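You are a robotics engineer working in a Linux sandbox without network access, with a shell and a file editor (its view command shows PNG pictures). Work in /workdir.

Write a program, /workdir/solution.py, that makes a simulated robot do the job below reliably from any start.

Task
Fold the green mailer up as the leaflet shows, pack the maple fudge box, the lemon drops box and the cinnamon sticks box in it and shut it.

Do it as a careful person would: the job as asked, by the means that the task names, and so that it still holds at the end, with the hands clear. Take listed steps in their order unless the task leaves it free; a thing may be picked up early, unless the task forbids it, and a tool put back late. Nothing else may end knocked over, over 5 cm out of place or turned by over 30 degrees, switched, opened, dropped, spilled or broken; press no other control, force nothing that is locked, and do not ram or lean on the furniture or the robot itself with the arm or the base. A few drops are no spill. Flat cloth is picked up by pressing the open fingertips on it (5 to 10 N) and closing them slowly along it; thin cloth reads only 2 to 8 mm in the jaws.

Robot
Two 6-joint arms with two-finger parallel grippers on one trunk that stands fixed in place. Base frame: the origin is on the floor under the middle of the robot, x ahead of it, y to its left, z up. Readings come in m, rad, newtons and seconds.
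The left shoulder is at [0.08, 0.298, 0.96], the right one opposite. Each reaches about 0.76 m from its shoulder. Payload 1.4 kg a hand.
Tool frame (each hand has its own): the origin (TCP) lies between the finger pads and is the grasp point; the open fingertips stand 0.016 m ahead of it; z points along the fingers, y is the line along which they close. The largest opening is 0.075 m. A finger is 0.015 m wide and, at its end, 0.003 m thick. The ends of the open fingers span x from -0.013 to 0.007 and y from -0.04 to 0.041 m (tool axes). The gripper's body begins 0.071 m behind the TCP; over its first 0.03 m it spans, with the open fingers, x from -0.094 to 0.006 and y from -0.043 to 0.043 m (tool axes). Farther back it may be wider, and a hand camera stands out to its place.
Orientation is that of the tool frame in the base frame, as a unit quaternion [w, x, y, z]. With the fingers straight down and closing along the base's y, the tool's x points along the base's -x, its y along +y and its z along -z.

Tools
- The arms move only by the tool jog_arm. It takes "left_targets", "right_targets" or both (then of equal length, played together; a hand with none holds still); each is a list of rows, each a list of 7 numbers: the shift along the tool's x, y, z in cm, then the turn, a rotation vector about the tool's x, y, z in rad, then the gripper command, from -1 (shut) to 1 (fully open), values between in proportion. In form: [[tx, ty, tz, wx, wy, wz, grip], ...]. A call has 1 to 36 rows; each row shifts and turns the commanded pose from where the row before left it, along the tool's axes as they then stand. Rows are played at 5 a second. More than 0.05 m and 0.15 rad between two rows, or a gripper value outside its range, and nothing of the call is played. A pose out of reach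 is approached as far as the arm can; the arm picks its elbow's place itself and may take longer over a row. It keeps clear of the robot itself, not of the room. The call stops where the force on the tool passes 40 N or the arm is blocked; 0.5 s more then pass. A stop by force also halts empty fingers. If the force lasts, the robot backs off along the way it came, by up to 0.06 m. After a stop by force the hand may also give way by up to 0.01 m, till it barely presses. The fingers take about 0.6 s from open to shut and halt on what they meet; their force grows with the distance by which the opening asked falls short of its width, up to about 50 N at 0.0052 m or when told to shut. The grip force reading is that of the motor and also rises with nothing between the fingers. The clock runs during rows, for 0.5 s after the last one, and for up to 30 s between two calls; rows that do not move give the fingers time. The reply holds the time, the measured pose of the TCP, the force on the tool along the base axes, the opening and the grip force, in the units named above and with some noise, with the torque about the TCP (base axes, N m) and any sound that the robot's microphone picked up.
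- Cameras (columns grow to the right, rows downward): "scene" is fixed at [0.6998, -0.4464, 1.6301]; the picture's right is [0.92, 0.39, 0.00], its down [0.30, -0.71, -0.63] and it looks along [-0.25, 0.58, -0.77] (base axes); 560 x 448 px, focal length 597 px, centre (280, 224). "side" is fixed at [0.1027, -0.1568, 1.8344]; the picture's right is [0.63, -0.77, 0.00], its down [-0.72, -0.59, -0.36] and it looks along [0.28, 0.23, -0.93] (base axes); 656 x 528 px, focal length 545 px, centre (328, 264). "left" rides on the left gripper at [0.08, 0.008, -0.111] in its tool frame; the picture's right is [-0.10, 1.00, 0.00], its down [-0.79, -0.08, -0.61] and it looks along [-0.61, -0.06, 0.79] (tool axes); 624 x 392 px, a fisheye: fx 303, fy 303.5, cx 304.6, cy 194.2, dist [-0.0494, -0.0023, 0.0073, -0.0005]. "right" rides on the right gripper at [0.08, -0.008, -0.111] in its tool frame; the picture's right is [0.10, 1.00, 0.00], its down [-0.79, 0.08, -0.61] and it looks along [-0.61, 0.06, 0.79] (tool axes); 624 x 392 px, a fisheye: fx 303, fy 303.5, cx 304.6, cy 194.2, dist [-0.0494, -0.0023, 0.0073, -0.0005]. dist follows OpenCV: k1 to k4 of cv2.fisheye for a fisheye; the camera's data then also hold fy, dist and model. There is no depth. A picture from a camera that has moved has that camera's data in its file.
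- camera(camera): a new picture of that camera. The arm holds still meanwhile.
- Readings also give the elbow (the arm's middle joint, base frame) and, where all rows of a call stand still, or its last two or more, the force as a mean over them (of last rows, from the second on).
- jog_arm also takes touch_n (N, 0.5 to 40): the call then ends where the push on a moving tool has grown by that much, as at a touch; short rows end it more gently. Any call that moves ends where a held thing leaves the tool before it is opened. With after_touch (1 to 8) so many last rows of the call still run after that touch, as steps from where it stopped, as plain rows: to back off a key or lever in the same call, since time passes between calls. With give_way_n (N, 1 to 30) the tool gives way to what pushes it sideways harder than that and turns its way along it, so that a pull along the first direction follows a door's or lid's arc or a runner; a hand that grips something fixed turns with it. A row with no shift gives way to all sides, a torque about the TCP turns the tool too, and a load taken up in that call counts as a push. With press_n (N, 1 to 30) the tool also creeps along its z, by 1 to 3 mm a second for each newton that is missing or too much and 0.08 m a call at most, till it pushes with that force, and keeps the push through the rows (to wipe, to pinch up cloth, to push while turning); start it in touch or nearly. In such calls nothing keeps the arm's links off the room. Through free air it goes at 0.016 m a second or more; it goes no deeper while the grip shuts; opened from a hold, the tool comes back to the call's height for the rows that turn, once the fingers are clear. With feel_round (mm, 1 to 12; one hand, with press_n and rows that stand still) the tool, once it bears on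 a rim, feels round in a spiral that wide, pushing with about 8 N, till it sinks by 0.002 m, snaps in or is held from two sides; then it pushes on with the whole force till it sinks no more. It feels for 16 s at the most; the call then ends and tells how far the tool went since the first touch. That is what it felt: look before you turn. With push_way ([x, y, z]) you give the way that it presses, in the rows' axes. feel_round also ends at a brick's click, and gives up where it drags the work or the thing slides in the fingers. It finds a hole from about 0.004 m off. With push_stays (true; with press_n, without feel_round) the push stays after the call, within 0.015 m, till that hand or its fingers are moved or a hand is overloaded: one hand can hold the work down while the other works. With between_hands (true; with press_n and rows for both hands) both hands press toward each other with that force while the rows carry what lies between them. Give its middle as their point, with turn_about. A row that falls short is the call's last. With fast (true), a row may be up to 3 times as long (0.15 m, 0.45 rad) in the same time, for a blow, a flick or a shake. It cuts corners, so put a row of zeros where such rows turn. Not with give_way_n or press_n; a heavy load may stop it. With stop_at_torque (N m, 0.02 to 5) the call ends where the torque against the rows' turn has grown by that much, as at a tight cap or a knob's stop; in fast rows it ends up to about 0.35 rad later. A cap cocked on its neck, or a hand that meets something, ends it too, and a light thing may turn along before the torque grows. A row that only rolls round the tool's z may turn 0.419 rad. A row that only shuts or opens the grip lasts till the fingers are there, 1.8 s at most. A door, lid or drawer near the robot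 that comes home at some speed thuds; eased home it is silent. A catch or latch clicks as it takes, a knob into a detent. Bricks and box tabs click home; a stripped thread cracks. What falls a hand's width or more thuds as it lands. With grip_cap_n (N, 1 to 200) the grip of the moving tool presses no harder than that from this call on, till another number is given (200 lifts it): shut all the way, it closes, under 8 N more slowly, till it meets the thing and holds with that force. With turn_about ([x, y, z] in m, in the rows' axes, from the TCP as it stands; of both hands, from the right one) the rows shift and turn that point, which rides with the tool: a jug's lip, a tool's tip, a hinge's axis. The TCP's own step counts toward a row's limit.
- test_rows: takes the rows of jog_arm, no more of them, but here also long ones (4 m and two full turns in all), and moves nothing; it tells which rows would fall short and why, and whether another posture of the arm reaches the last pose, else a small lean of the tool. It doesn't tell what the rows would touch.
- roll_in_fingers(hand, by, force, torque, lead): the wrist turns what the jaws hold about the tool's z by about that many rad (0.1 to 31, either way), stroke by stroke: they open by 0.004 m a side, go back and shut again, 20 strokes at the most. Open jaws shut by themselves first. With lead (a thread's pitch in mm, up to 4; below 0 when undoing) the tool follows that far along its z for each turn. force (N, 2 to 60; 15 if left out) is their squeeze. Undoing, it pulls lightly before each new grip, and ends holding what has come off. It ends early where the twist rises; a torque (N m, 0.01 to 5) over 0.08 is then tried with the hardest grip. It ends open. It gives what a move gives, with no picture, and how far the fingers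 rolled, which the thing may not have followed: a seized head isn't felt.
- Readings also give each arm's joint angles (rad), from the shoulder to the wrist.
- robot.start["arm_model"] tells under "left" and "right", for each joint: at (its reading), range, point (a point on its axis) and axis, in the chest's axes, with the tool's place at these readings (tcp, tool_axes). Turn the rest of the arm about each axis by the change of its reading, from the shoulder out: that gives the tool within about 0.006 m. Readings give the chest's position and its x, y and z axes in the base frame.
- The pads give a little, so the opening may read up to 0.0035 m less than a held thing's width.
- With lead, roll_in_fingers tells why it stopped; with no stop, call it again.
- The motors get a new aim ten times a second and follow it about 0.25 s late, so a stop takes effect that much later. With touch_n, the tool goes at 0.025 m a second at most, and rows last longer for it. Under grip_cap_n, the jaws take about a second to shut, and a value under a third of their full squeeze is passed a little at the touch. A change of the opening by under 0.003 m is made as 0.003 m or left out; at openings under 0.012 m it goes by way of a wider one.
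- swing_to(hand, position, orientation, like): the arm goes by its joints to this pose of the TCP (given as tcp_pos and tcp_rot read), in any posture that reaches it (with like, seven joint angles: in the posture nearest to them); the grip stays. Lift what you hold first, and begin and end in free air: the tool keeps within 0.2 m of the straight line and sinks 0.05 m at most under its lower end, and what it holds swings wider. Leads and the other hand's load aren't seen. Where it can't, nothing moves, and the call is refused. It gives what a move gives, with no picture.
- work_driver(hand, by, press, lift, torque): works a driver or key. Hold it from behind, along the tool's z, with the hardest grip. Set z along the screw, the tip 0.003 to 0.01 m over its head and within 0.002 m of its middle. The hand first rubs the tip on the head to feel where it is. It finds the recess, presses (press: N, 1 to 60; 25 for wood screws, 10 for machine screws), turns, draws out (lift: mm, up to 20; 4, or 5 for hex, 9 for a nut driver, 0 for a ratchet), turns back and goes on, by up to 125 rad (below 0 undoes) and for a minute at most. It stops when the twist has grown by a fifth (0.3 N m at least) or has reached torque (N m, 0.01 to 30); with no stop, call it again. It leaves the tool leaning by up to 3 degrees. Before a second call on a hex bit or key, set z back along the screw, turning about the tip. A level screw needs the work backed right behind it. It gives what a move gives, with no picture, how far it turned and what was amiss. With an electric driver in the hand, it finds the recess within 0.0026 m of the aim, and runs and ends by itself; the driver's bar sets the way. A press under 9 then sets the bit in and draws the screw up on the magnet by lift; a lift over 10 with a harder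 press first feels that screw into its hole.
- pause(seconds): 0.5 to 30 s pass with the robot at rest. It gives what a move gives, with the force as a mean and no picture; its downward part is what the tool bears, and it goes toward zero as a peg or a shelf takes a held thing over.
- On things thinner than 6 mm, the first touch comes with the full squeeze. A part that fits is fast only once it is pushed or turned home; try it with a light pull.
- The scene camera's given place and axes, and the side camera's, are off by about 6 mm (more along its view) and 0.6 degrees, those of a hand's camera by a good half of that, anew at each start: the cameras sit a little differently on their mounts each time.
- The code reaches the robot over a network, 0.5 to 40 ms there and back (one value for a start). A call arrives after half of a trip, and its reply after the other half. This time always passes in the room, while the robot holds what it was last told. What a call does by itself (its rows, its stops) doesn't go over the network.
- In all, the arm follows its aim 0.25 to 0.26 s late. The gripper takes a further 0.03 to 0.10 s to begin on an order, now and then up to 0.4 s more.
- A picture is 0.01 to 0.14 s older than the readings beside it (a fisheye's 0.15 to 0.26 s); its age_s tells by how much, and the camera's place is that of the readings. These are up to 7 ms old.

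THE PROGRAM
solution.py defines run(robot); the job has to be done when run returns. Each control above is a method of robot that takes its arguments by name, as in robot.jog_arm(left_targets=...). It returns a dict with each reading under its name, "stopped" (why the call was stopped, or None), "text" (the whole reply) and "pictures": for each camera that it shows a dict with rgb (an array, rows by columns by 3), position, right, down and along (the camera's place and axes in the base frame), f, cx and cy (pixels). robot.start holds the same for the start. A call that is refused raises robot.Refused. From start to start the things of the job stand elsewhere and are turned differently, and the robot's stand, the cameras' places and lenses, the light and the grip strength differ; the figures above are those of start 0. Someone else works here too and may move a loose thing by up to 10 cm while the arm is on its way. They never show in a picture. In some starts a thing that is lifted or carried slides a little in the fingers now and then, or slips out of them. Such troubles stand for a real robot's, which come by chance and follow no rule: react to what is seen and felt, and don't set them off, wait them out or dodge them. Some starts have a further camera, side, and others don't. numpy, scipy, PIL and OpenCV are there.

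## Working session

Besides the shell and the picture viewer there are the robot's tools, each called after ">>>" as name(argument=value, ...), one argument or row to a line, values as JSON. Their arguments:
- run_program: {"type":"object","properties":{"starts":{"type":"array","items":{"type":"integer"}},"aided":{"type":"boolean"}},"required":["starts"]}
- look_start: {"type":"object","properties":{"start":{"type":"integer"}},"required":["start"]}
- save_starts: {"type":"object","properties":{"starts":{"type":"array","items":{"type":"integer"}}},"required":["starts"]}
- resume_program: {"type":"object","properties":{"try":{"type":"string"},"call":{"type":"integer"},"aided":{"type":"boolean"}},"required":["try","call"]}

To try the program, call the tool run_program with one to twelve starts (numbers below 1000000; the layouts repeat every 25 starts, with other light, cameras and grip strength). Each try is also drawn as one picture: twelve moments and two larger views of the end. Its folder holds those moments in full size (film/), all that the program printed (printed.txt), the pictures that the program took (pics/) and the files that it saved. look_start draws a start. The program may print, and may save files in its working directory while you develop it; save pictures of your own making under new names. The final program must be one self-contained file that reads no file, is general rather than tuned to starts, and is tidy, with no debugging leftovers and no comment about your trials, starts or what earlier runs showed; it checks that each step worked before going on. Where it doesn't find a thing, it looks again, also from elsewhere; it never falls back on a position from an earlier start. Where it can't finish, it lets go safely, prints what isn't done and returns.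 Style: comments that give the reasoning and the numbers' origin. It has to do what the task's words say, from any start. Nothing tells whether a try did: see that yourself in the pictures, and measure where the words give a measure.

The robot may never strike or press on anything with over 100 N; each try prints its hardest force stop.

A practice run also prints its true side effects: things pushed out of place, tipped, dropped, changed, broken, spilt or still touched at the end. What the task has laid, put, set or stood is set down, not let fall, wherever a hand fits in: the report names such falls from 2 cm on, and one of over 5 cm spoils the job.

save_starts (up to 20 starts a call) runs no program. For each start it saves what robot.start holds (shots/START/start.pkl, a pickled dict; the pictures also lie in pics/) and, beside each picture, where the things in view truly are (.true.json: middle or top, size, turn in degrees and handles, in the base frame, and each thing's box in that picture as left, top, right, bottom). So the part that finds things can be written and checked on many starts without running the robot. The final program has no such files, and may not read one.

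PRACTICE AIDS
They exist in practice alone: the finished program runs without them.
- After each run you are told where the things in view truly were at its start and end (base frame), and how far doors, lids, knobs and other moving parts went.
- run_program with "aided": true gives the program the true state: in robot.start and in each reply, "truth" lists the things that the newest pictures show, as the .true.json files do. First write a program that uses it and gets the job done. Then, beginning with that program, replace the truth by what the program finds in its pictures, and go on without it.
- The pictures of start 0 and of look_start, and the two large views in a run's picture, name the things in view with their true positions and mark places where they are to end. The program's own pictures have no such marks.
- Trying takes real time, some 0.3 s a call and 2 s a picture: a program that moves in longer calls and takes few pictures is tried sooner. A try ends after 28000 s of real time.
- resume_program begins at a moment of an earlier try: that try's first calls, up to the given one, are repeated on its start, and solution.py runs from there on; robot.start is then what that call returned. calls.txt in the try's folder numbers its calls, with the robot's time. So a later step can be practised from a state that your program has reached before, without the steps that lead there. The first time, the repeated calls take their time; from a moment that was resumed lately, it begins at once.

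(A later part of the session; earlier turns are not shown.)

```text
truly, at the start (base frame, m): green mailer middle [0.288, 0.154, 0.751], turned -52.0 degrees; maple fudge box middle [0.51, -0.168, 0.774], turned -45.0 degrees; green mailer inside top [0.291, 0.156, 0.753], turned -52.0 degrees; lemon drops box middle [0.573, -0.106, 0.774], turned -45.0 degrees; cinnamon sticks box middle [0.635, -0.044, 0.774], turned -45.0 degrees; green mailer back wall middle [0.36, 0.211, 0.751], turned to -0.0 degrees (shut 90.0, open 0.0); green mailer front wall middle [0.216, 0.097, 0.751], turned to 0.0 degrees (shut 90.0, open 0.0); green mailer left outer wall middle [0.208, 0.255, 0.751], turned to -0.0 degrees (shut 90.0, open 0.0); green mailer right outer wall middle [0.368, 0.053, 0.751], turned to -0.0 degrees (shut 90.0, open 0.0); green mailer left back ear middle [0.287, 0.301, 0.751], turned to 0.0 degrees (shut 90.0, open 0.0); green mailer right back ear middle [0.43, 0.12, 0.751], turned to 0.0 degrees (shut 90.0, open 0.0); green mailer left front ear middle [0.145, 0.188, 0.751], turned to -0.0 degrees (shut 90.0, open 0.0); green mailer right front ear middle [0.288, 0.007, 0.751], turned to -0.0 degrees (shut 90.0, open 0.0); green mailer left wall top middle [0.183, 0.285, 0.751], turned to 0.0 degrees (shut 90.0, open 0.0); green mailer right wall top middle [0.392, 0.023, 0.751], turned to 0.0 degrees (shut 90.0, open 0.0); green mailer lid middle [0.431, 0.268, 0.751], turned to -0.0 degrees (shut 90.0, open 0.0)
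truly, at the end (base frame, m): green mailer middle [0.324, 0.145, 0.751], turned -91.0 degrees; green mailer left wall top middle [0.326, 0.235, 0.823], turned to 74.3 degrees (shut 90.0, open 0.0); green mailer left outer wall middle [0.326, 0.238, 0.787], turned to 89.8 degrees (shut 90.0, open 0.0); green mailer left inner wall middle [0.325, 0.231, 0.789], turned to 104.9 degrees (shut 90.0, open 0.0)
truly, parts that move: green mailer back wall turns from 90 (shut) to 0 (open) degrees: -0 at the start, -0.1 to 93.2 on the way, 89.8 at the end; green mailer front wall turns from 90 (shut) to 0 (open) degrees: 0 at the start, 0 to 161.7 on the way, 88.9 at the end; green mailer left outer wall turns from 90 (shut) to 0 (open) degrees: -0 at the start, -3.1 to 90.4 on the way, 89.8 at the end; green mailer right outer wall turns from 90 (shut) to 0 (open) degrees: -0 at the start, -5.7 to 90.4 on the way, 24.9 at the end; green mailer left back ear turns from 90 (shut) to 0 (open) degrees: 0 at the start, -50.6 to 143.1 on the way, 89.5 at the end; green mailer right back ear turns from 90 (shut) to 0 (open) degrees: 0 at the start, -50.6 to 152.5 on the way, 88.2 at the end; green mailer left front ear turns from 90 (shut) to 0 (open) degrees: -0 at the start, -74.4 to 148.6 on the way, 89.5 at the end; green mailer right front ear turns from 90 (shut) to 0 (open) degrees: -0 at the start, -74.4 to 160.8 on the way, 92 at the end
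While folding the back: the edge has slipped out of the pinch.
While packing the cinnamon sticks box: it is not in the jaws.
While packing the cinnamon sticks box: it is not in the jaws.
While folding the wing L: the mailer is not where it was.
While folding the wing L: the mailer is not where it was.
While looking: the mailer is not to be recognised.
FAILED the mailer is not to be recognised
calls 1531 wall 1953 cpu 175

start 54: the program ran to its end; ended at 743 s after 466 calls; force stops 1, the hardest at 41 N; side effects: none; picture: runs/071_start54/film.png
truly, at the start (base frame, m): green mailer middle [0.417, -0.141, 0.751], turned -80.0 degrees; maple fudge box middle [0.342, -0.53, 0.774], turned -90.0 degrees; green mailer inside top [0.421, -0.141, 0.753], turned -80.0 degrees; lemon drops box middle [0.43, -0.53, 0.774], turned -90.0 degrees; cinnamon sticks box middle [0.518, -0.53, 0.774], turned -90.0 degrees; green mailer left front ear middle [0.308, -0.043, 0.751], turned to -0.0 degrees (shut 90.0, open 0.0); green mailer left outer wall middle [0.395, -0.014, 0.751], turned to -0.0 degrees (shut 90.0, open 0.0); green mailer front wall middle [0.327, -0.157, 0.751], turned to 0.0 degrees (shut 90.0, open 0.0); green mailer left wall top middle [0.388, 0.024, 0.751], turned to 0.0 degrees (shut 90.0, open 0.0); green mailer left inner wall middle [0.382, 0.062, 0.751], turned to 0.0 degrees (shut 90.0, open 0.0); green mailer left back ear middle [0.487, -0.012, 0.751], turned to 0.0 degrees (shut 90.0, open 0.0); green mailer right front ear middle [0.347, -0.27, 0.751], turned to -0.0 degrees (shut 90.0, open 0.0); green mailer back wall middle [0.508, -0.126, 0.751], turned to -0.0 degrees (shut 90.0, open 0.0); presents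 board middle [0.43, -0.53, 0.758], turned -90.0 degrees; green mailer right outer wall middle [0.439, -0.268, 0.751], turned to -0.0 degrees (shut 90.0, open 0.0); green mailer left lid wing middle [0.578, -0.003, 0.751], turned to 0.0 degrees (shut 90.0, open 0.0)
truly, at the end (base frame, m): green mailer middle [0.281, 0.059, 0.752], turned -98.0 degrees; maple fudge box middle [0.342, -0.53, 0.774], turned -90.0 degrees; green mailer inside top [0.285, 0.059, 0.753], turned -98.0 degrees; lemon drops box middle [0.43, -0.53, 0.774], turned -90.0 degrees; cinnamon sticks box middle [0.518, -0.53, 0.774], turned -90.0 degrees; blue gym shorts middle [0.474, 0.511, 0.785], its own corners (two of the hem, then the upper outer ends) [[0.505, 0.554, 0.755], [0.407, 0.533, 0.755], [0.408, 0.572, 0.774], [0.483, 0.621, 0.756]], the middle of its top edge [0.388, 0.509, 0.807], 21% lying open; shallow washing basket middle [0.464, 0.503, 0.772], turned 0.0 degrees; green mailer left inner wall middle [0.311, 0.262, 0.762], turned to 18.0 degrees (shut 90.0, open 0.0); presents board middle [0.43, -0.53, 0.758], turned -90.0 degrees; green mailer left front ear middle [0.228, 0.184, 0.782], turned to -0.6 degrees (shut 90.0, open 0.0); green mailer left wall top middle [0.306, 0.225, 0.752], turned to -1.3 degrees (shut 90.0, open 0.0); green mailer left lid wing middle [0.378, 0.155, 0.87], turned to -0.0 degrees (shut 90.0, open 0.0)
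truly, parts that move: green mailer left front ear turns from 90 (shut) to 0 (open) degrees: -0 at the start, -6.1 to 0.2 on the way, -0.6 at the end; green mailer left outer wall turns from 90 (shut) to 0 (open) degrees: -0 at the start, -5.6 to 2.3 on the way, 0.1 at the end; green mailer front wall turns from 90 (shut) to 0 (open) degrees: 0 at the start, 0 to 118.9 on the way, 65.6 at the end; green mailer left wall top turns from 90 (shut) to 0 (open) degrees: 0 at the start, -3.6 to 3.5 on the way, -1.3 at the end; green mailer left inner wall turns from 90 (shut) to 0 (open) degrees: 0 at the start, 0 to 47 on the way, 18 at the end; green mailer left back ear turns from 90 (shut) to 0 (open) degrees: 0 at the start, -78.1 to 6.2 on the way, -43.4 at the end; green mailer right front ear turns from 90 (shut) to 0 (open) degrees: -0 at the start, -0 to -0 on the way, 0 at the end; green mailer back wall turns from 90 (shut) to 0 (open) degrees: -0 at the start, -0.2 to 98.9 on the way, 91.7 at the end
While folding the front: the edge has slipped out of the pinch.
While folding the back: the right arm was stopped on its way.
FAILED there is no place at which the front can be folded
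calls 466 wall 731 cpu 137

start 59: the program ran to its end; ended at 280 s after 230 calls; force stops 0; side effects: none; picture: runs/071_start59/film.png
truly, at the start (base frame, m): green mailer middle [0.317, 0.04, 0.751], turned -82.0 degrees; maple fudge box middle [0.242, -0.38, 0.774], turned -90.0 degrees; green mailer inside top [0.321, 0.04, 0.753], turned -82.0 degrees; lemon drops box middle [0.33, -0.38, 0.774], turned -90.0 degrees; cinnamon sticks box middle [0.418, -0.38, 0.774], turned -90.0 degrees; green mailer front wall middle [0.226, 0.027, 0.751], turned to 0.0 degrees (shut 90.0, open 0.0); green mailer right front ear middle [0.244, -0.087, 0.751], turned to -0.0 degrees (shut 90.0, open 0.0); green mailer right outer wall middle [0.335, -0.088, 0.751], turned to -0.0 degrees (shut 90.0, open 0.0); green mailer right wall top middle [0.341, -0.126, 0.751], turned to 0.0 degrees (shut 90.0, open 0.0); presents board middle [0.33, -0.38, 0.758], turned -90.0 degrees; green mailer back wall middle [0.409, 0.053, 0.751], turned to -0.0 degrees (shut 90.0, open 0.0); green mailer right back ear middle [0.423, -0.061, 0.751], turned to 0.0 degrees (shut 90.0, open 0.0); green mailer left front ear middle [0.211, 0.141, 0.751], turned to -0.0 degrees (shut 90.0, open 0.0); green mailer right inner wall middle [0.346, -0.164, 0.751], turned to 0.0 degrees (shut 90.0, open 0.0); green mailer left outer wall middle [0.299, 0.168, 0.751], turned to -0.0 degrees (shut 90.0, open 0.0); green mailer left back ear middle [0.391, 0.167, 0.751], turned to 0.0 degrees (shut 90.0, open 0.0)
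truly, at the end (base frame, m): green mailer middle [0.35, 0.261, 0.752], turned -88.0 degrees; maple fudge box middle [0.242, -0.38, 0.774], turned -90.0 degrees; green mailer inside top [0.354, 0.261, 0.753], turned -88.0 degrees; lemon drops box middle [0.33, -0.38, 0.774], turned -90.0 degrees; cinnamon sticks box middle [0.418, -0.38, 0.774], turned -90.0 degrees; green mailer left inner wall middle [0.341, 0.467, 0.752], turned to 0.2 degrees (shut 90.0, open 0.0); green mailer left front ear middle [0.254, 0.373, 0.752], turned to 0.0 degrees (shut 90.0, open 0.0); green mailer left wall top middle [0.343, 0.429, 0.752], turned to 0.2 degrees (shut 90.0, open 0.0); green mailer left outer wall middle [0.344, 0.39, 0.752], turned to 0.0 degrees (shut 90.0, open 0.0); blue gym shorts middle [0.372, 0.655, 0.785], its own corners (two of the hem, then the upper outer ends) [[0.402, 0.699, 0.755], [0.304, 0.677, 0.755], [0.305, 0.716, 0.773], [0.38, 0.765, 0.756]], the middle of its top edge [0.285, 0.653, 0.807], 21% lying open; presents board middle [0.33, -0.38, 0.758], turned -90.0 degrees; shallow washing basket middle [0.361, 0.647, 0.772], turned 0.0 degrees; green mailer front wall middle [0.258, 0.257, 0.752], turned to 0.0 degrees (shut 90.0, open 0.0); green mailer left back ear middle [0.435, 0.38, 0.752], turned to 0.4 degrees (shut 90.0, open 0.0)
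truly, parts that move: green mailer front wall turns from 90 (shut) to 0 (open) degrees: 0 at the start, 0 to 1.4 on the way, 0 at the end; green mailer right front ear turns from 90 (shut) to 0 (open) degrees: -0 at the start, -0 to -0 on the way, 0 at the end; green mailer right outer wall turns from 90 (shut) to 0 (open) degrees: -0 at the start, -0 to 0.2 on the way, 0.1 at the end; green mailer right wall top turns from 90 (shut) to 0 (open) degrees: 0 at the start, -0.1 to 0 on the way, -0.1 at the end; green mailer back wall turns from 90 (shut) to 0 (open) degrees: -0 at the start, -0.1 to -0 on the way, -0.1 at the end; green mailer right back ear turns from 90 (shut) to 0 (open) degrees: 0 at the start, 0 to 0.4 on the way, 0.4 at the end; green mailer left front ear turns from 90 (shut) to 0 (open) degrees: -0 at the start, -0.1 to 0.2 on the way, 0 at the end; green mailer right inner wall turns from 90 (shut) to 0 (open) degrees: 0 at the start, 0 to 0 on the way, 0 at the end
While folding the front: the edge has slipped out of the pinch.
FAILED the front does not stay folded
calls 230 wall 340 cpu 22

start 61: the program ran to its end; ended at 1539 s after 1172 calls; force stops 0; side effects: none; picture: runs/071_start61/film.png
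truly, at the start (base frame, m): green mailer middle [0.431, -0.176, 0.751], turned -81.0 degrees; maple fudge box middle [0.342, -0.53, 0.774], turned -90.0 degrees; green mailer inside top [0.435, -0.175, 0.753], turned -81.0 degrees; lemon drops box middle [0.43, -0.53, 0.774], turned -90.0 degrees; cinnamon sticks box middle [0.518, -0.53, 0.774], turned -90.0 degrees; green mailer left front ear middle [0.323, -0.077, 0.751], turned to -0.0 degrees (shut 90.0, open 0.0); green mailer left wall top middle [0.404, -0.01, 0.751], turned to 0.0 degrees (shut 90.0, open 0.0); green mailer left inner wall middle [0.397, 0.028, 0.751], turned to 0.0 degrees (shut 90.0, open 0.0); green mailer left outer wall middle [0.41, -0.048, 0.751], turned to -0.0 degrees (shut 90.0, open 0.0); green mailer front wall middle [0.34, -0.19, 0.751], turned to 0.0 degrees (shut 90.0, open 0.0); green mailer left back ear middle [0.502, -0.047, 0.751], turned to 0.0 degrees (shut 90.0, open 0.0); green mailer back wall middle [0.522, -0.161, 0.751], turned to -0.0 degrees (shut 90.0, open 0.0); green mailer right front ear middle [0.36, -0.304, 0.751], turned to -0.0 degrees (shut 90.0, open 0.0); presents board middle [0.43, -0.53, 0.758], turned -90.0 degrees; green mailer left lid wing middle [0.593, -0.039, 0.751], turned to 0.0 degrees (shut 90.0, open 0.0); green mailer right outer wall middle [0.452, -0.303, 0.751], turned to -0.0 degrees (shut 90.0, open 0.0)
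truly, at the end (base frame, m): blue gym shorts middle [0.47, 0.498, 0.785], its own corners (two of the hem, then the upper outer ends) [[0.501, 0.541, 0.755], [0.403, 0.521, 0.755], [0.404, 0.559, 0.774], [0.48, 0.608, 0.756]], the middle of its top edge [0.384, 0.496, 0.807], 21% lying open; presents board middle [0.43, -0.53, 0.758], turned -90.0 degrees; shallow washing basket middle [0.46, 0.49, 0.772], turned 0.0 degrees; green mailer left wall top middle [0.33, 0.157, 0.823], turned to 76.9 degrees (shut 90.0, open 0.0)
truly, parts that move: green mailer left front ear turns from 90 (shut) to 0 (open) degrees: -0 at the start, -55.4 to 145.9 on the way, 89.5 at the end; green mailer left wall top turns from 90 (shut) to 0 (open) degrees: 0 at the start, -5.7 to 83.8 on the way, 76.9 at the end; green mailer left inner wall turns from 90 (shut) to 0 (open) degrees: 0 at the start, 0 to 111.8 on the way, 102.3 at the end; green mailer left outer wall turns from 90 (shut) to 0 (open) degrees: -0 at the start, -6.2 to 90.4 on the way, 89.7 at the end; green mailer front wall turns from 90 (shut) to 0 (open) degrees: 0 at the start, 0 to 156.5 on the way, 89.4 at the end; green mailer left back ear turns from 90 (shut) to 0 (open) degrees: 0 at the start, -72.6 to 137 on the way, 89.5 at the end; green mailer back wall turns from 90 (shut) to 0 (open) degrees: -0 at the start, -0.1 to 92.6 on the way, 91.1 at the end; green mailer right front ear turns from 90 (shut) to 0 (open) degrees: -0 at the start, -55.4 to 156.9 on the way, 89.5 at the end
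While packing the maple fudge box: it is not in the jaws.
While packing the lemon drops box: a finger has come down on it.
While packing the lemon drops box: a finger has come down on it.
While packing the lemon drops box: a finger has come down on it.
The END
calls 1172 wall 1434 cpu 98

start 39: the program ran to its end; ended at 1352 s after 971 calls; force stops 0; side effects: gift mailer left side is still touched; picture: runs/071_start39/film.png
truly, at the start (base frame, m): green mailer middle [0.319, 0.226, 0.751], turned -78.0 degrees; maple fudge box middle [0.546, -0.133, 0.774], turned -45.0 degrees; green mailer inside top [0.323, 0.227, 0.753], turned -78.0 degrees; lemon drops box middle [0.608, -0.071, 0.774], turned -45.0 degrees; cinnamon sticks box middle [0.67, -0.009, 0.774], turned -45.0 degrees; green mailer right outer wall middle [0.346, 0.1, 0.751], turned to -0.0 degrees (shut 90.0, open 0.0); green mailer back wall middle [0.409, 0.245, 0.751], turned to -0.0 degrees (shut 90.0, open 0.0); green mailer right back ear middle [0.432, 0.132, 0.751], turned to 0.0 degrees (shut 90.0, open 0.0); green mailer front wall middle [0.229, 0.207, 0.751], turned to 0.0 degrees (shut 90.0, open 0.0); green mailer right inner wall middle [0.362, 0.024, 0.751], turned to 0.0 degrees (shut 90.0, open 0.0); green mailer right wall top middle [0.354, 0.062, 0.751], turned to 0.0 degrees (shut 90.0, open 0.0); green mailer right front ear middle [0.255, 0.094, 0.751], turned to -0.0 degrees (shut 90.0, open 0.0); green mailer lid middle [0.497, 0.264, 0.751], turned to -0.0 degrees (shut 90.0, open 0.0); green mailer right lid wing middle [0.52, 0.158, 0.751], turned to 0.0 degrees (shut 90.0, open 0.0); green mailer left outer wall middle [0.292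, 0.352, 0.751], turned to -0.0 degrees (shut 90.0, open 0.0); green mailer left back ear middle [0.383, 0.358, 0.751], turned to 0.0 degrees (shut 90.0, open 0.0)
truly, at the end (base frame, m): green mailer middle [0.266, 0.087, 0.751], turned -63.0 degrees; cinnamon sticks box middle [0.672, -0.008, 0.774], turned -45.0 degrees; green mailer left lid wing middle [0.236, 0.193, 0.866], turned to -7.4 degrees (shut 90.0, open 0.0); green mailer left inner wall middle [0.23, 0.157, 0.822], turned to 60.0 degrees (shut 90.0, open 0.0); green mailer left outer wall middle [0.217, 0.18, 0.785], turned to 70.0 degrees (shut 90.0, open 0.0)
truly, parts that move: green mailer right outer wall turns from 90 (shut) to 0 (open) degrees: -0 at the start, -3 to 90.4 on the way, 89.6 at the end; green mailer back wall turns from 90 (shut) to 0 (open) degrees: -0 at the start, -0.1 to 91.1 on the way, 90.1 at the end; green mailer right back ear turns from 90 (shut) to 0 (open) degrees: 0 at the start, -70.8 to 156.5 on the way, 89.5 at the end; green mailer front wall turns from 90 (shut) to 0 (open) degrees: 0 at the start, 0 to 160.8 on the way, 90.9 at the end; green mailer right inner wall turns from 90 (shut) to 0 (open) degrees: 0 at the start, 0 to 110.4 on the way, 86.9 at the end; green mailer right wall top turns from 90 (shut) to 0 (open) degrees: 0 at the start, -5.7 to 98.2 on the way, 93.8 at the end; green mailer right front ear turns from 90 (shut) to 0 (open) degrees: -0 at the start, -71.4 to 154.7 on the way, 89.5 at the end; green mailer lid turns from 90 (shut) to 0 (open) degrees: -0 at the start, -65.6 to 69.9 on the way, 64.4 at the end
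While packing the lemon drops box: the mailer is not where it was.
While packing the cinnamon sticks box: the left arm was stopped on its way.
While looking: the mailer is not to be recognised.
FAILED the mailer is not to be recognised
calls 971 wall 1269 cpu 75

start 53: the program ran to its end; ended at 1644 s after 1203 calls; force stops 0; side effects: none; picture: runs/071_start53/film.png
truly, at the start (base frame, m): green mailer middle [0.318, 0.235, 0.751], turned -44.0 degrees; maple fudge box middle [0.511, -0.098, 0.774], turned -45.0 degrees; green mailer inside top [0.321, 0.238, 0.753], turned -44.0 degrees; lemon drops box middle [0.573, -0.035, 0.774], turned -45.0 degrees; cinnamon sticks box middle [0.635, 0.027, 0.774], turned -45.0 degrees; green mailer back wall middle [0.382, 0.301, 0.751], turned to -0.0 degrees (shut 90.0, open 0.0); green mailer left back ear middle [0.298, 0.38, 0.751], turned to 0.0 degrees (shut 90.0, open 0.0); green mailer lid middle [0.445, 0.366, 0.751], turned to -0.0 degrees (shut 90.0, open 0.0); green mailer left outer wall middle [0.225, 0.325, 0.751], turned to -0.0 degrees (shut 90.0, open 0.0); green mailer right back ear middle [0.464, 0.22, 0.751], turned to 0.0 degrees (shut 90.0, open 0.0); green mailer left lid wing middle [0.367, 0.441, 0.751], turned to 0.0 degrees (shut 90.0, open 0.0); green mailer front wall middle [0.254, 0.169, 0.751], turned to 0.0 degrees (shut 90.0, open 0.0); green mailer left wall top middle [0.197, 0.352, 0.751], turned to 0.0 degrees (shut 90.0, open 0.0); green mailer right outer wall middle [0.411, 0.145, 0.751], turned to -0.0 degrees (shut 90.0, open 0.0); green mailer right lid wing middle [0.522, 0.291, 0.751], turned to 0.0 degrees (shut 90.0, open 0.0); green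 mailer left front ear middle [0.172, 0.25, 0.751], turned to -0.0 degrees (shut 90.0, open 0.0)
truly, at the end (base frame, m): green mailer middle [0.319, 0.187, 0.751], turned -89.0 degrees; green mailer left wall top middle [0.317, 0.277, 0.823], turned to 81.0 degrees (shut 90.0, open 0.0); green mailer left front ear middle [0.285, 0.277, 0.786], turned to 89.5 degrees (shut 90.0, open 0.0); green mailer left outer wall middle [0.316, 0.281, 0.787], turned to 89.7 degrees (shut 90.0, open 0.0); green mailer left inner wall middle [0.317, 0.274, 0.789], turned to 98.4 degrees (shut 90.0, open 0.0); green mailer left lid wing middle [0.319, 0.268, 0.794], turned to 94.0 degrees (shut 90.0, open 0.0); green mailer lid middle [0.319, 0.187, 0.82], turned to 91.5 degrees (shut 90.0, open 0.0); green mailer front wall middle [0.262, 0.186, 0.787], turned to 89.4 degrees (shut 90.0, open 0.0)
truly, parts that move: green mailer back wall turns from 90 (shut) to 0 (open) degrees: -0 at the start, -0.5 to 108.5 on the way, 90.9 at the end; green mailer left back ear turns from 90 (shut) to 0 (open) degrees: 0 at the start, -72.9 to 148 on the way, 89.5 at the end; green mailer lid turns from 90 (shut) to 0 (open) degrees: -0 at the start, -66 to 91.5 on the way, 91.5 at the end; green mailer left outer wall turns from 90 (shut) to 0 (open) degrees: -0 at the start, -3.4 to 90.4 on the way, 89.7 at the end; green mailer right back ear turns from 90 (shut) to 0 (open) degrees: 0 at the start, -72.9 to 157.7 on the way, 89.5 at the end; green mailer left lid wing turns from 90 (shut) to 0 (open) degrees: 0 at the start, -0.1 to 161.2 on the way, 94 at the end; green mailer front wall turns from 90 (shut) to 0 (open) degrees: 0 at the start, 0 to 157 on the way, 89.4 at the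 end; green mailer left wall top turns from 90 (shut) to 0 (open) degrees: 0 at the start, -5.8 to 98.1 on the way, 81 at the end
While folding the inner L: the edge has slipped out of the pinch.
The END
calls 1203 wall 1573 cpu 111

start 51: the program ran to its end; ended at 1537 s after 1134 calls; force stops 0; side effects: none; picture: runs/071_start51/film.png
truly, at the start (base frame, m): green mailer middle [0.329, 0.19, 0.751], turned -35.0 degrees; maple fudge box middle [0.546, -0.133, 0.774], turned -45.0 degrees; green mailer inside top [0.331, 0.193, 0.753], turned -35.0 degrees; lemon drops box middle [0.608, -0.071, 0.774], turned -45.0 degrees; cinnamon sticks box middle [0.67, -0.008, 0.774], turned -45.0 degrees; green mailer back wall middle [0.381, 0.266, 0.751], turned to -0.0 degrees (shut 90.0, open 0.0); green mailer lid middle [0.432, 0.34, 0.751], turned to -0.0 degrees (shut 90.0, open 0.0); green mailer left back ear middle [0.285, 0.33, 0.751], turned to 0.0 degrees (shut 90.0, open 0.0); green mailer right back ear middle [0.475, 0.199, 0.751], turned to 0.0 degrees (shut 90.0, open 0.0); green mailer left lid wing middle [0.343, 0.401, 0.751], turned to 0.0 degrees (shut 90.0, open 0.0); green mailer left outer wall middle [0.222, 0.263, 0.751], turned to -0.0 degrees (shut 90.0, open 0.0); green mailer right lid wing middle [0.521, 0.278, 0.751], turned to 0.0 degrees (shut 90.0, open 0.0); green mailer right outer wall middle [0.435, 0.117, 0.751], turned to -0.0 degrees (shut 90.0, open 0.0); green mailer front wall middle [0.277, 0.114, 0.751], turned to 0.0 degrees (shut 90.0, open 0.0); green mailer left wall top middle [0.19, 0.285, 0.751], turned to 0.0 degrees (shut 90.0, open 0.0); green mailer tuck flap middle [0.481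, 0.412, 0.751], turned to -0.0 degrees (shut 90.0, open 0.0)
truly, at the end (base frame, m): green mailer left wall top middle [0.29, 0.263, 0.823], turned to 82.0 degrees (shut 90.0, open 0.0); green mailer left outer wall middle [0.29, 0.267, 0.787], turned to 89.7 degrees (shut 90.0, open 0.0); green mailer left inner wall middle [0.29, 0.26, 0.788], turned to 97.4 degrees (shut 90.0, open 0.0); green mailer left lid wing middle [0.292, 0.254, 0.794], turned to 93.5 degrees (shut 90.0, open 0.0); green mailer lid middle [0.292, 0.173, 0.82], turned to 91.4 degrees (shut 90.0, open 0.0); green mailer front wall middle [0.235, 0.172, 0.787], turned to 89.3 degrees (shut 90.0, open 0.0)
truly, parts that move: green mailer back wall turns from 90 (shut) to 0 (open) degrees: -0 at the start, -0.3 to 97.7 on the way, 91.1 at the end; green mailer lid turns from 90 (shut) to 0 (open) degrees: -0 at the start, -66.3 to 91.4 on the way, 91.4 at the end; green mailer left back ear turns from 90 (shut) to 0 (open) degrees: 0 at the start, -72.9 to 144.5 on the way, 89.5 at the end; green mailer right back ear turns from 90 (shut) to 0 (open) degrees: 0 at the start, -72.9 to 147.4 on the way, 89.5 at the end; green mailer left lid wing turns from 90 (shut) to 0 (open) degrees: 0 at the start, 0 to 159.4 on the way, 93.5 at the end; green mailer left outer wall turns from 90 (shut) to 0 (open) degrees: -0 at the start, -4.9 to 90.4 on the way, 89.7 at the end; green mailer right lid wing turns from 90 (shut) to 0 (open) degrees: 0 at the start, -15.8 to 161.6 on the way, 94.5 at the end; green mailer right outer wall turns from 90 (shut) to 0 (open) degrees: -0 at the start, -2.9 to 90.4 on the way, 89.7 at the end
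While folding the front: the edge has slipped out of the pinch.
The END
calls 1134 wall 1470 cpu 98

start 55: the program ran to its end; ended at 1448 s after 1071 calls; force stops 0; side effects: none; picture: runs/071_start55/film.png
truly, at the start (base frame, m): green mailer middle [0.312, 0.151, 0.751], turned -65.0 degrees; maple fudge box middle [0.51, -0.168, 0.774], turned -45.0 degrees; green mailer inside top [0.316, 0.152, 0.753], turned -65.0 degrees; lemon drops box middle [0.573, -0.106, 0.774], turned -45.0 degrees; cinnamon sticks box middle [0.635, -0.044, 0.774], turned -45.0 degrees; green mailer back wall middle [0.395, 0.19, 0.751], turned to -0.0 degrees (shut 90.0, open 0.0); green mailer left back ear middle [0.345, 0.293, 0.751], turned to 0.0 degrees (shut 90.0, open 0.0); green mailer left outer wall middle [0.257, 0.267, 0.751], turned to -0.0 degrees (shut 90.0, open 0.0); green mailer lid middle [0.477, 0.228, 0.751], turned to -0.0 degrees (shut 90.0, open 0.0); green mailer front wall middle [0.229, 0.112, 0.751], turned to 0.0 degrees (shut 90.0, open 0.0); green mailer right back ear middle [0.443, 0.085, 0.751], turned to 0.0 degrees (shut 90.0, open 0.0); green mailer left wall top middle [0.24, 0.303, 0.751], turned to 0.0 degrees (shut 90.0, open 0.0); green mailer right outer wall middle [0.367, 0.034, 0.751], turned to -0.0 degrees (shut 90.0, open 0.0); green mailer left lid wing middle [0.43, 0.326, 0.751], turned to 0.0 degrees (shut 90.0, open 0.0); green mailer left front ear middle [0.181, 0.216, 0.751], turned to -0.0 degrees (shut 90.0, open 0.0); green mailer right lid wing middle [0.523, 0.13, 0.751], turned to 0.0 degrees (shut 90.0, open 0.0)
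truly, at the end (base frame, m): green mailer middle [0.367, 0.072, 0.751], turned -72.0 degrees; green mailer left wall top middle [0.339, 0.158, 0.823], turned to 80.1 degrees (shut 90.0, open 0.0)
truly, parts that move: green mailer back wall turns from 90 (shut) to 0 (open) degrees: -0 at the start, -0.2 to 97.8 on the way, 91 at the end; green mailer left back ear turns from 90 (shut) to 0 (open) degrees: 0 at the start, -74.6 to 140.6 on the way, 89.5 at the end; green mailer left outer wall turns from 90 (shut) to 0 (open) degrees: -0 at the start, -3.9 to 90.4 on the way, 89.7 at the end; green mailer lid turns from 90 (shut) to 0 (open) degrees: -0 at the start, -67.3 to 91.5 on the way, 91.5 at the end; green mailer front wall turns from 90 (shut) to 0 (open) degrees: 0 at the start, 0 to 159.4 on the way, 89.4 at the end; green mailer right back ear turns from 90 (shut) to 0 (open) degrees: 0 at the start, -74.6 to 150.4 on the way, 89.5 at the end; green mailer left wall top turns from 90 (shut) to 0 (open) degrees: 0 at the start, -5.8 to 97.5 on the way, 80.1 at the end; green mailer right outer wall turns from 90 (shut) to 0 (open) degrees: -0 at the start, -2.6 to 90.4 on the way, 89.7 at the end
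The END
calls 1071 wall 1430 cpu 102

start 57: the program ran to its end; ended at 1643 s after 1205 calls; force stops 0; side effects: none; picture: runs/071_start57/film.png
truly, at the start (base frame, m): green mailer middle [0.385, 0.273, 0.751], turned -49.0 degrees; maple fudge box middle [0.581, -0.027, 0.774], turned -45.0 degrees; green mailer inside top [0.388, 0.276, 0.753], turned -49.0 degrees; lemon drops box middle [0.643, 0.035, 0.774], turned -45.0 degrees; cinnamon sticks box middle [0.706, 0.098, 0.774], turned -45.0 degrees; green mailer front wall middle [0.316, 0.213, 0.751], turned to 0.0 degrees (shut 90.0, open 0.0); green mailer left front ear middle [0.241, 0.3, 0.751], turned to -0.0 degrees (shut 90.0, open 0.0); green mailer left outer wall middle [0.3, 0.37, 0.751], turned to -0.0 degrees (shut 90.0, open 0.0); green mailer right front ear middle [0.393, 0.127, 0.751], turned to -0.0 degrees (shut 90.0, open 0.0); green mailer left wall top middle [0.275, 0.4, 0.751], turned to 0.0 degrees (shut 90.0, open 0.0); green mailer back wall middle [0.454, 0.334, 0.751], turned to -0.0 degrees (shut 90.0, open 0.0); green mailer right outer wall middle [0.47, 0.176, 0.751], turned to -0.0 degrees (shut 90.0, open 0.0); green mailer left back ear middle [0.377, 0.419, 0.751], turned to 0.0 degrees (shut 90.0, open 0.0); green mailer left inner wall middle [0.249, 0.428, 0.751], turned to 0.0 degrees (shut 90.0, open 0.0); green mailer right wall top middle [0.495, 0.147, 0.751], turned to 0.0 degrees (shut 90.0, open 0.0); green mailer right back ear middle [0.529, 0.246, 0.751], turned to 0.0 degrees (shut 90.0, open 0.0)
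truly, at the end (base frame, m): green mailer middle [0.331, 0.249, 0.751], turned -84.0 degrees; green mailer inside top [0.335, 0.249, 0.753], turned -84.0 degrees; green mailer left wall top middle [0.321, 0.339, 0.823], turned to 78.3 degrees (shut 90.0, open 0.0); green mailer left front ear middle [0.29, 0.335, 0.786], turned to 89.5 degrees (shut 90.0, open 0.0); green mailer left outer wall middle [0.321, 0.342, 0.787], turned to 89.7 degrees (shut 90.0, open 0.0); green mailer left lid wing middle [0.324, 0.329, 0.794], turned to 92.5 degrees (shut 90.0, open 0.0); green mailer left inner wall middle [0.322, 0.335, 0.789], turned to 101.0 degrees (shut 90.0, open 0.0); green mailer lid middle [0.332, 0.249, 0.82], turned to 91.5 degrees (shut 90.0, open 0.0); green mailer front wall middle [0.275, 0.243, 0.787], turned to 89.3 degrees (shut 90.0, open 0.0); green mailer back wall middle [0.387, 0.255, 0.787], turned to 90.9 degrees (shut 90.0, open 0.0); green mailer right wall top middle [0.341, 0.159, 0.823], turned to 80.7 degrees (shut 90.0, open 0.0)
truly, parts that move: green mailer front wall turns from 90 (shut) to 0 (open) degrees: 0 at the start, 0 to 160.2 on the way, 89.3 at the end; green mailer left front ear turns from 90 (shut) to 0 (open) degrees: -0 at the start, -69.9 to 146.3 on the way, 89.5 at the end; green mailer left outer wall turns from 90 (shut) to 0 (open) degrees: -0 at the start, -3.7 to 90.4 on the way, 89.7 at the end; green mailer right front ear turns from 90 (shut) to 0 (open) degrees: -0 at the start, -69.9 to 158.7 on the way, 89.5 at the end; green mailer left wall top turns from 90 (shut) to 0 (open) degrees: 0 at the start, -5.7 to 87.1 on the way, 78.3 at the end; green mailer back wall turns from 90 (shut) to 0 (open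) degrees: -0 at the start, -1.4 to 91.9 on the way, 90.9 at the end; green mailer right outer wall turns from 90 (shut) to 0 (open) degrees: -0 at the start, -2.5 to 90.5 on the way, 89.7 at the end; green mailer left back ear turns from 90 (shut) to 0 (open) degrees: 0 at the start, -74.1 to 148.7 on the way, 89.5 at the end
While packing the maple fudge box: it is not where it was.
The END
calls 1205 wall 1501 cpu 101
```

```bash
cd /workdir; cat nn.sh; sh nn.sh 71:59 F Fr 70 | cut -c1-190
```

```text
# nn.sh run:start fromCKPT toCKPT [maxlines]  (arc lines dropped unless A=1)
D=$(python -c "from sheet import rdir;print(rdir('$1'))")
awk -v a="CKPT $2 " -v b="CKPT $3 " 'index($0,a)==1{f=1} index($0,b)==1{f=0} f' $D/notes.txt | { if [ -z "$A" ]; then grep -v " arc: "; else cat; fi; } | cut -c1-175 | head -${4:-200}
CKPT F call 37 clock 72.1 wall 71
relocate [(['left'], 0.326, 0.268, -81)]
   look 40 left 1  [0 0 -1] [0 8 1] 
  44 hold: off [0 -1 1] w 70.0 F [1 1 12]  moved [8 -1 -1]
  45 slid: off [-3 -6 0] w 70.0 F [3 -6 8]  moved [-121 8 -12]
  46 slid: off [-1 -3 0] w 70.3 F [-3 -7 8]  moved [-119 13 -12]
   51 see0 519/549 [] [-6 8 1]  | 
CKPT F0 call 51 clock 95.5 wall 98
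relocate [(['left'], 0.335, 0.296, -92)]
   look 54 left 1  [-1 -1 0] [-5 8 1] 
  58 hold: off [2 -1 2] w 70.0 F [1 1 12]  moved [8 6 -1]
  59 slid: off [2 5 2] w 70.0 F [3 -8 8]  moved [-61 6 -3]
  60 slid: off [1 -2 2] w 69.6 F [5 7 11]  moved [-64 4 -3]
   65 see0 475/493 [] [-6 8 1]  | 
relocate [(['left'], 0.335, 0.298, -94)]
   look 68 left 1  [0 1 0] [-6 8 1] 
  72 hold: off [-1 0 2] w 70.0 F [3 2 11]  moved [8 7 -1]
  73 slid: off [7 -6 3] w 69.6 F [5 -8 10]  moved [-9 17 1]
  74 slid: off [1 0 2] w 69.6 F [6 -7 9]  moved [-10 22 3]
   79 see0 476/500 [] [-6 9 1]  | 
relocate [(['left'], 0.353, 0.296, -90)]
   look 82 left 1  [0 1 0] [-6 9 1] 
  86 hold: off [1 -1 1] w 70.0 F [1 1 10]  moved [9 6 -1]
  87 slid: off [7 -17 2] rot [-3 -1 1] w 69.6 F [4 -10 10]  moved [8 14 0]
  88 slid: off [0 -3 2] w 69.6 F [4 -8 8]  moved [8 20 2]
   93 see0 451/472 [] [-6 10 1]  | 
relocate [(['left'], 0.346, 0.288, -87)]
   look 96 left 1  [0 1 0] [-6 10 1] 
  100 hold: off [2 0 1] w 70.0 F [0 1 11]  moved [10 6 -1]
  101 slid: off [9 -4 2] w 69.3 F [5 -9 11]  moved [10 7 -1]
  102 slid: off [-3 2 1] w 69.6 F [5 -4 8]  moved [9 7 -1]
   107 see0 450/470 [] [-6 10 1]  | 
relocate [(['left'], 0.347, 0.289, -87)]
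   look 110 left 1  [0 2 0] [-6 10 1] 
  114 hold: off [2 -1 1] w 70.0 F [1 1 9]  moved [10 6 -1]
  115 slid: off [8 -4 2] w 69.6 F [7 -10 10]  moved [10 7 -1]
  116 slid: off [-1 2 1] w 69.6 F [5 -6 8]  moved [10 7 -1]
   121 see0 444/465 [] [-6 11 2]  | 
relocate [(['left'], 0.348, 0.29, -87)]
   look 124 left 1  [0 2 0] [-6 11 1] 
  128 hold: off [1 -1 1] w 70.0 F [1 2 11]  moved [11 6 -1]
  129 slid: off [3 -1 1] w 69.6 F [5 -9 11]  moved [10 7 -1]
   134 see0 441/462 [] [-6 10 1]  | 
relocate [(['left'], 0.349, 0.29, -87)]
   look 137 left 1  [0 2 0] [-6 10 1] 
  141 hold: off [3 -1 1] w 70.0 F [1 0 9]  moved [11 6 -1]
  142 slid: off [9 -4 2] w 69.6 F [6 -7 10]  moved [11 7 -1]
  143 slid: off [-1 1 1] w 69.6 F [4 -5 4]  moved [10 7 -1]
   148 see0 438/459 [] [-6 11 1]  | 
relocate [(['left'], 0.35, 0.292, -87)]
   look 151 left 1  [0 2 0] [-6 11 1] 
  155 hold: off [1 0 1] w 70.0 F [1 2 9]  moved [11 5 -1]
  156 slid: off [3 -1 1] w 69.6 F [6 -6 8]  moved [10 8 -1]
   161 see0 434/455 [] [-7 11 2]  | 
relocate [(['left'], 0.351, 0.283, -86)]
   look 164 left 1  [1 2 0] [-7 11 2] 
  168 hold: off [4 -1 1] w 70.0 F [0 1 9]  moved [12 6 -2]
  169 slid: off [5 -4 1] w 69.6 F [4 -9 9]  moved [12 7 -1]
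  170 slid: off [0 2 1] w 70.0 F [3 -7 7]  moved [12 7 -1]
   175 see0 426/451 [] [-6 11 1]  | 
relocate [(['left'], 0.353, 0.283, -86)]
   look 178 left 1  [0 2 0] [-6 11 1] 
  182 hold: off [1 -1 1] w 70.0 F [0 1 9]  moved [12 6 -1]
  183 slid: off [1 -2 1] w 69.6 F [4 -8 9]  moved [12 8 -1]
   188 see0 431/452 [] [-7 12 1]  | 
relocate [(['left'], 0.354, 0.284, -86)]
   look 191 left 1  [0 2 0] [-7 12 1] 
  196 hold: off [1 -3 1] w 70.0 F [1 4 12]  moved [12 6 -1]
  197 slid: off [4 -7 1] w 69.6 F [5 -8 8]  moved [12 6 -1]
  198 slid: off [4 -5 1] w 69.6 F [5 -9 8]  moved [12 6 -1]
```

```bash
cd /workdir && sh nn.sh 71:52 F A1 70 | cut -c1-190
```

```text
CKPT F call 31 clock 61.9 wall 63
relocate [(['right', 'left'], 0.308, 0.198, 8)]
   look 34 right 1  [-3 2 -1] [-14 5 1] 
  38 hold: off [1 3 1] w 70.1 F [-1 -2 10]  moved [15 2 -1]
   look 41 left 1  [-3 -1 0] [-14 5 1] 
  45 hold: off [-3 2 1] w 69.8 F [3 -1 10]  moved [15 1 -1]
  46 slid: off [1 5 2] w 70.1 F [-12 -6 8]  moved [70 14 22]
  46 slid: off [0 7 1] w 70.1 F [-6 1 7]  moved [70 14 22]
  lag right 115 [-0.02 0.08 0.06 0.18 -0.03 0.03]
  lag left 37 [-0.04 0.04 0.04 0.03 -0.06 0.03]
Stopped: stopped in row 3 (right hand): the arm was blocked (hand on something 
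  47 slid: off [0 5 3] w 70.1 F [-1 -2 4]  moved [70 14 22]
  47 slid: off [-3 6 1] w 69.8 F [-1 0 2]  moved [70 14 22]
   53 see0 387/409 [] [-15 6 0]  | 
CKPT F0 call 53 clock 96.7 wall 98
relocate [(['left'], 0.304, 0.188, -2)]
   look 57 left 1  [0 0 0] [-14 6 1] 
  63 hold: off [2 0 1] w 69.8 F [2 -2 8] Ft [3 0 0]  moved [15 -6 -1]
  64 slid: off [2 1 1] w 70.1 F [-7 2 6] Ft [3 0 0]  moved [26 -14 0]
   69 see0 432/478 [] [-14 6 1]  | 
relocate [(['left'], 0.306, 0.188, -1)]
   look 72 left 1  [2 -1 0] [-14 6 1] 
  76 hold: off [-2 2 1] w 69.8 F [3 -2 12]  moved [14 -6 -1]
  77 slid: off [-5 3 1] w 70.1 F [-6 7 11]  moved [19 -11 0]
  78 slid: off [-1 -2 0] w 70.1 F [-6 4 9]  moved [21 -13 0]
   83 see0 435/481 [] [-15 6 1]  | 
--- front pinch_ear left 3
   look 86 left 1  [-3 0 -2] [-15 6 1] 
   look 90 left 1  [1 0 -1] [-15 6 1] 
  93 touch: off [-2 1 0] w 74.9 F [2 -1 4] Ft [3 -1 1]  moved [15 -6 -1]
  KEY 94 every row is in reach 
press 18
felt -0.1
  97 shut: off [-2 0 -3] w 70.1 F [4 -3 22] Ft [3 -1 1]  moved [14 -7 0]
  98 rolled: off [-2 0 -1] w 70.1 F [4 -3 16] Ft [3 0 1] front=8 moved [15 -7 0]
  99 rolled: off [-2 -2 -2] w 64.1 F [5 -4 14] Ft [3 0 1] front=15 feR=2 moved [15 -7 -1]
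  100 rolled: off [-2 -2 -1] w 64.1 F [4 -2 7] Ft [3 1 1] front=31 moved [15 -7 -1]
  101 rolled: off [-3 0 -4] w 63.8 F [2 -2 12] Ft [3 1 0] front=49 moved [15 -5 -1]
  102 rolled: off [-3 -1 -4] w 63.8 F [2 -2 12] Ft [3 1 0]  moved [15 -5 -1]
   108 see0 301/377 ['front 24'] [-15 6 0]  | front=24
CKPT F1 call 108 clock 174.6 wall 160
--- front raise_front left 2
   look 111 left 1  [0 -1 0] [-15 6 0] 
   look 115 left 1  [1 1 0] [-15 6 1] 
  117 touch: off [-1 0 2] w 74.9 F [-1 0 5]  moved [15 -5 -1]
  KEY 118 every row is in reach 
press 18
felt -0.3
  121 shut: off [-1 -4 -1] w 64.8 F [1 -2 22] front=19 moved [15 -9 -1]
  122 rolled: off [-1 -3 1] w 63.6 F [5 -2 12] front=28 moved [15 -9 -1]
  123 rolled: off [-1 -2 1] w 63.6 F [3 -2 11] front=36 moved [15 -9 -1]
  124 rolled: off [-1 -2 1] w 61.9 F [4 0 10] front=53 moved [15 -9 -1]
  125 rolled: off [-1 -1 -1] w 61.0 F [0 1 14] front=71 moved [15 -9 -1]
  126 rolled: off [-1 -1 -1] w 61.0 F [1 2 14]  moved [15 -9 -1]
  lag left 21 [0.02 0.03 0.03 -0.06 0.02 -0.01]
Stopped: stopped in row 3 (left hand): the held thing left the tool; the comman
  134 faces: off [0 -6 0] w 2.6 F [-2 -1 16] front=86 moved [16 -13 -1]
  136 over: off [0 -6 2] w 12.0 F [0 -3 17] front=120 moved [16 -10 -1]
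   143 see0 555/586 ['front 68'] [-14 6 0]  | front=68
CKPT F2 call 143 clock 237.7 wall 213
--- inner R pinch left 6
   look 146 left 1  [0 -1 -1] [-14 6 0] 
   look 149 left 1  [0 0 0] [-14 6 0] 
  151 touch: off [-1 0 0] w 74.9 F [-3 1 4]  moved [14 -6 0]
  KEY 152 every row is in reach 
press 18
felt -0.7
  155 shut: off [5 -1 -4] w 66.0 F [-4 1 22]  moved [18 -6 0]
  156 rolled: off [5 -2 -2] w 66.0 F [5 -1 16] innerR=8 moved [18 -6 0]
  157 rolled: off [4 -2 -2] w 66.0 F [4 1 13] innerR=14 moved [17 -6 0]
```

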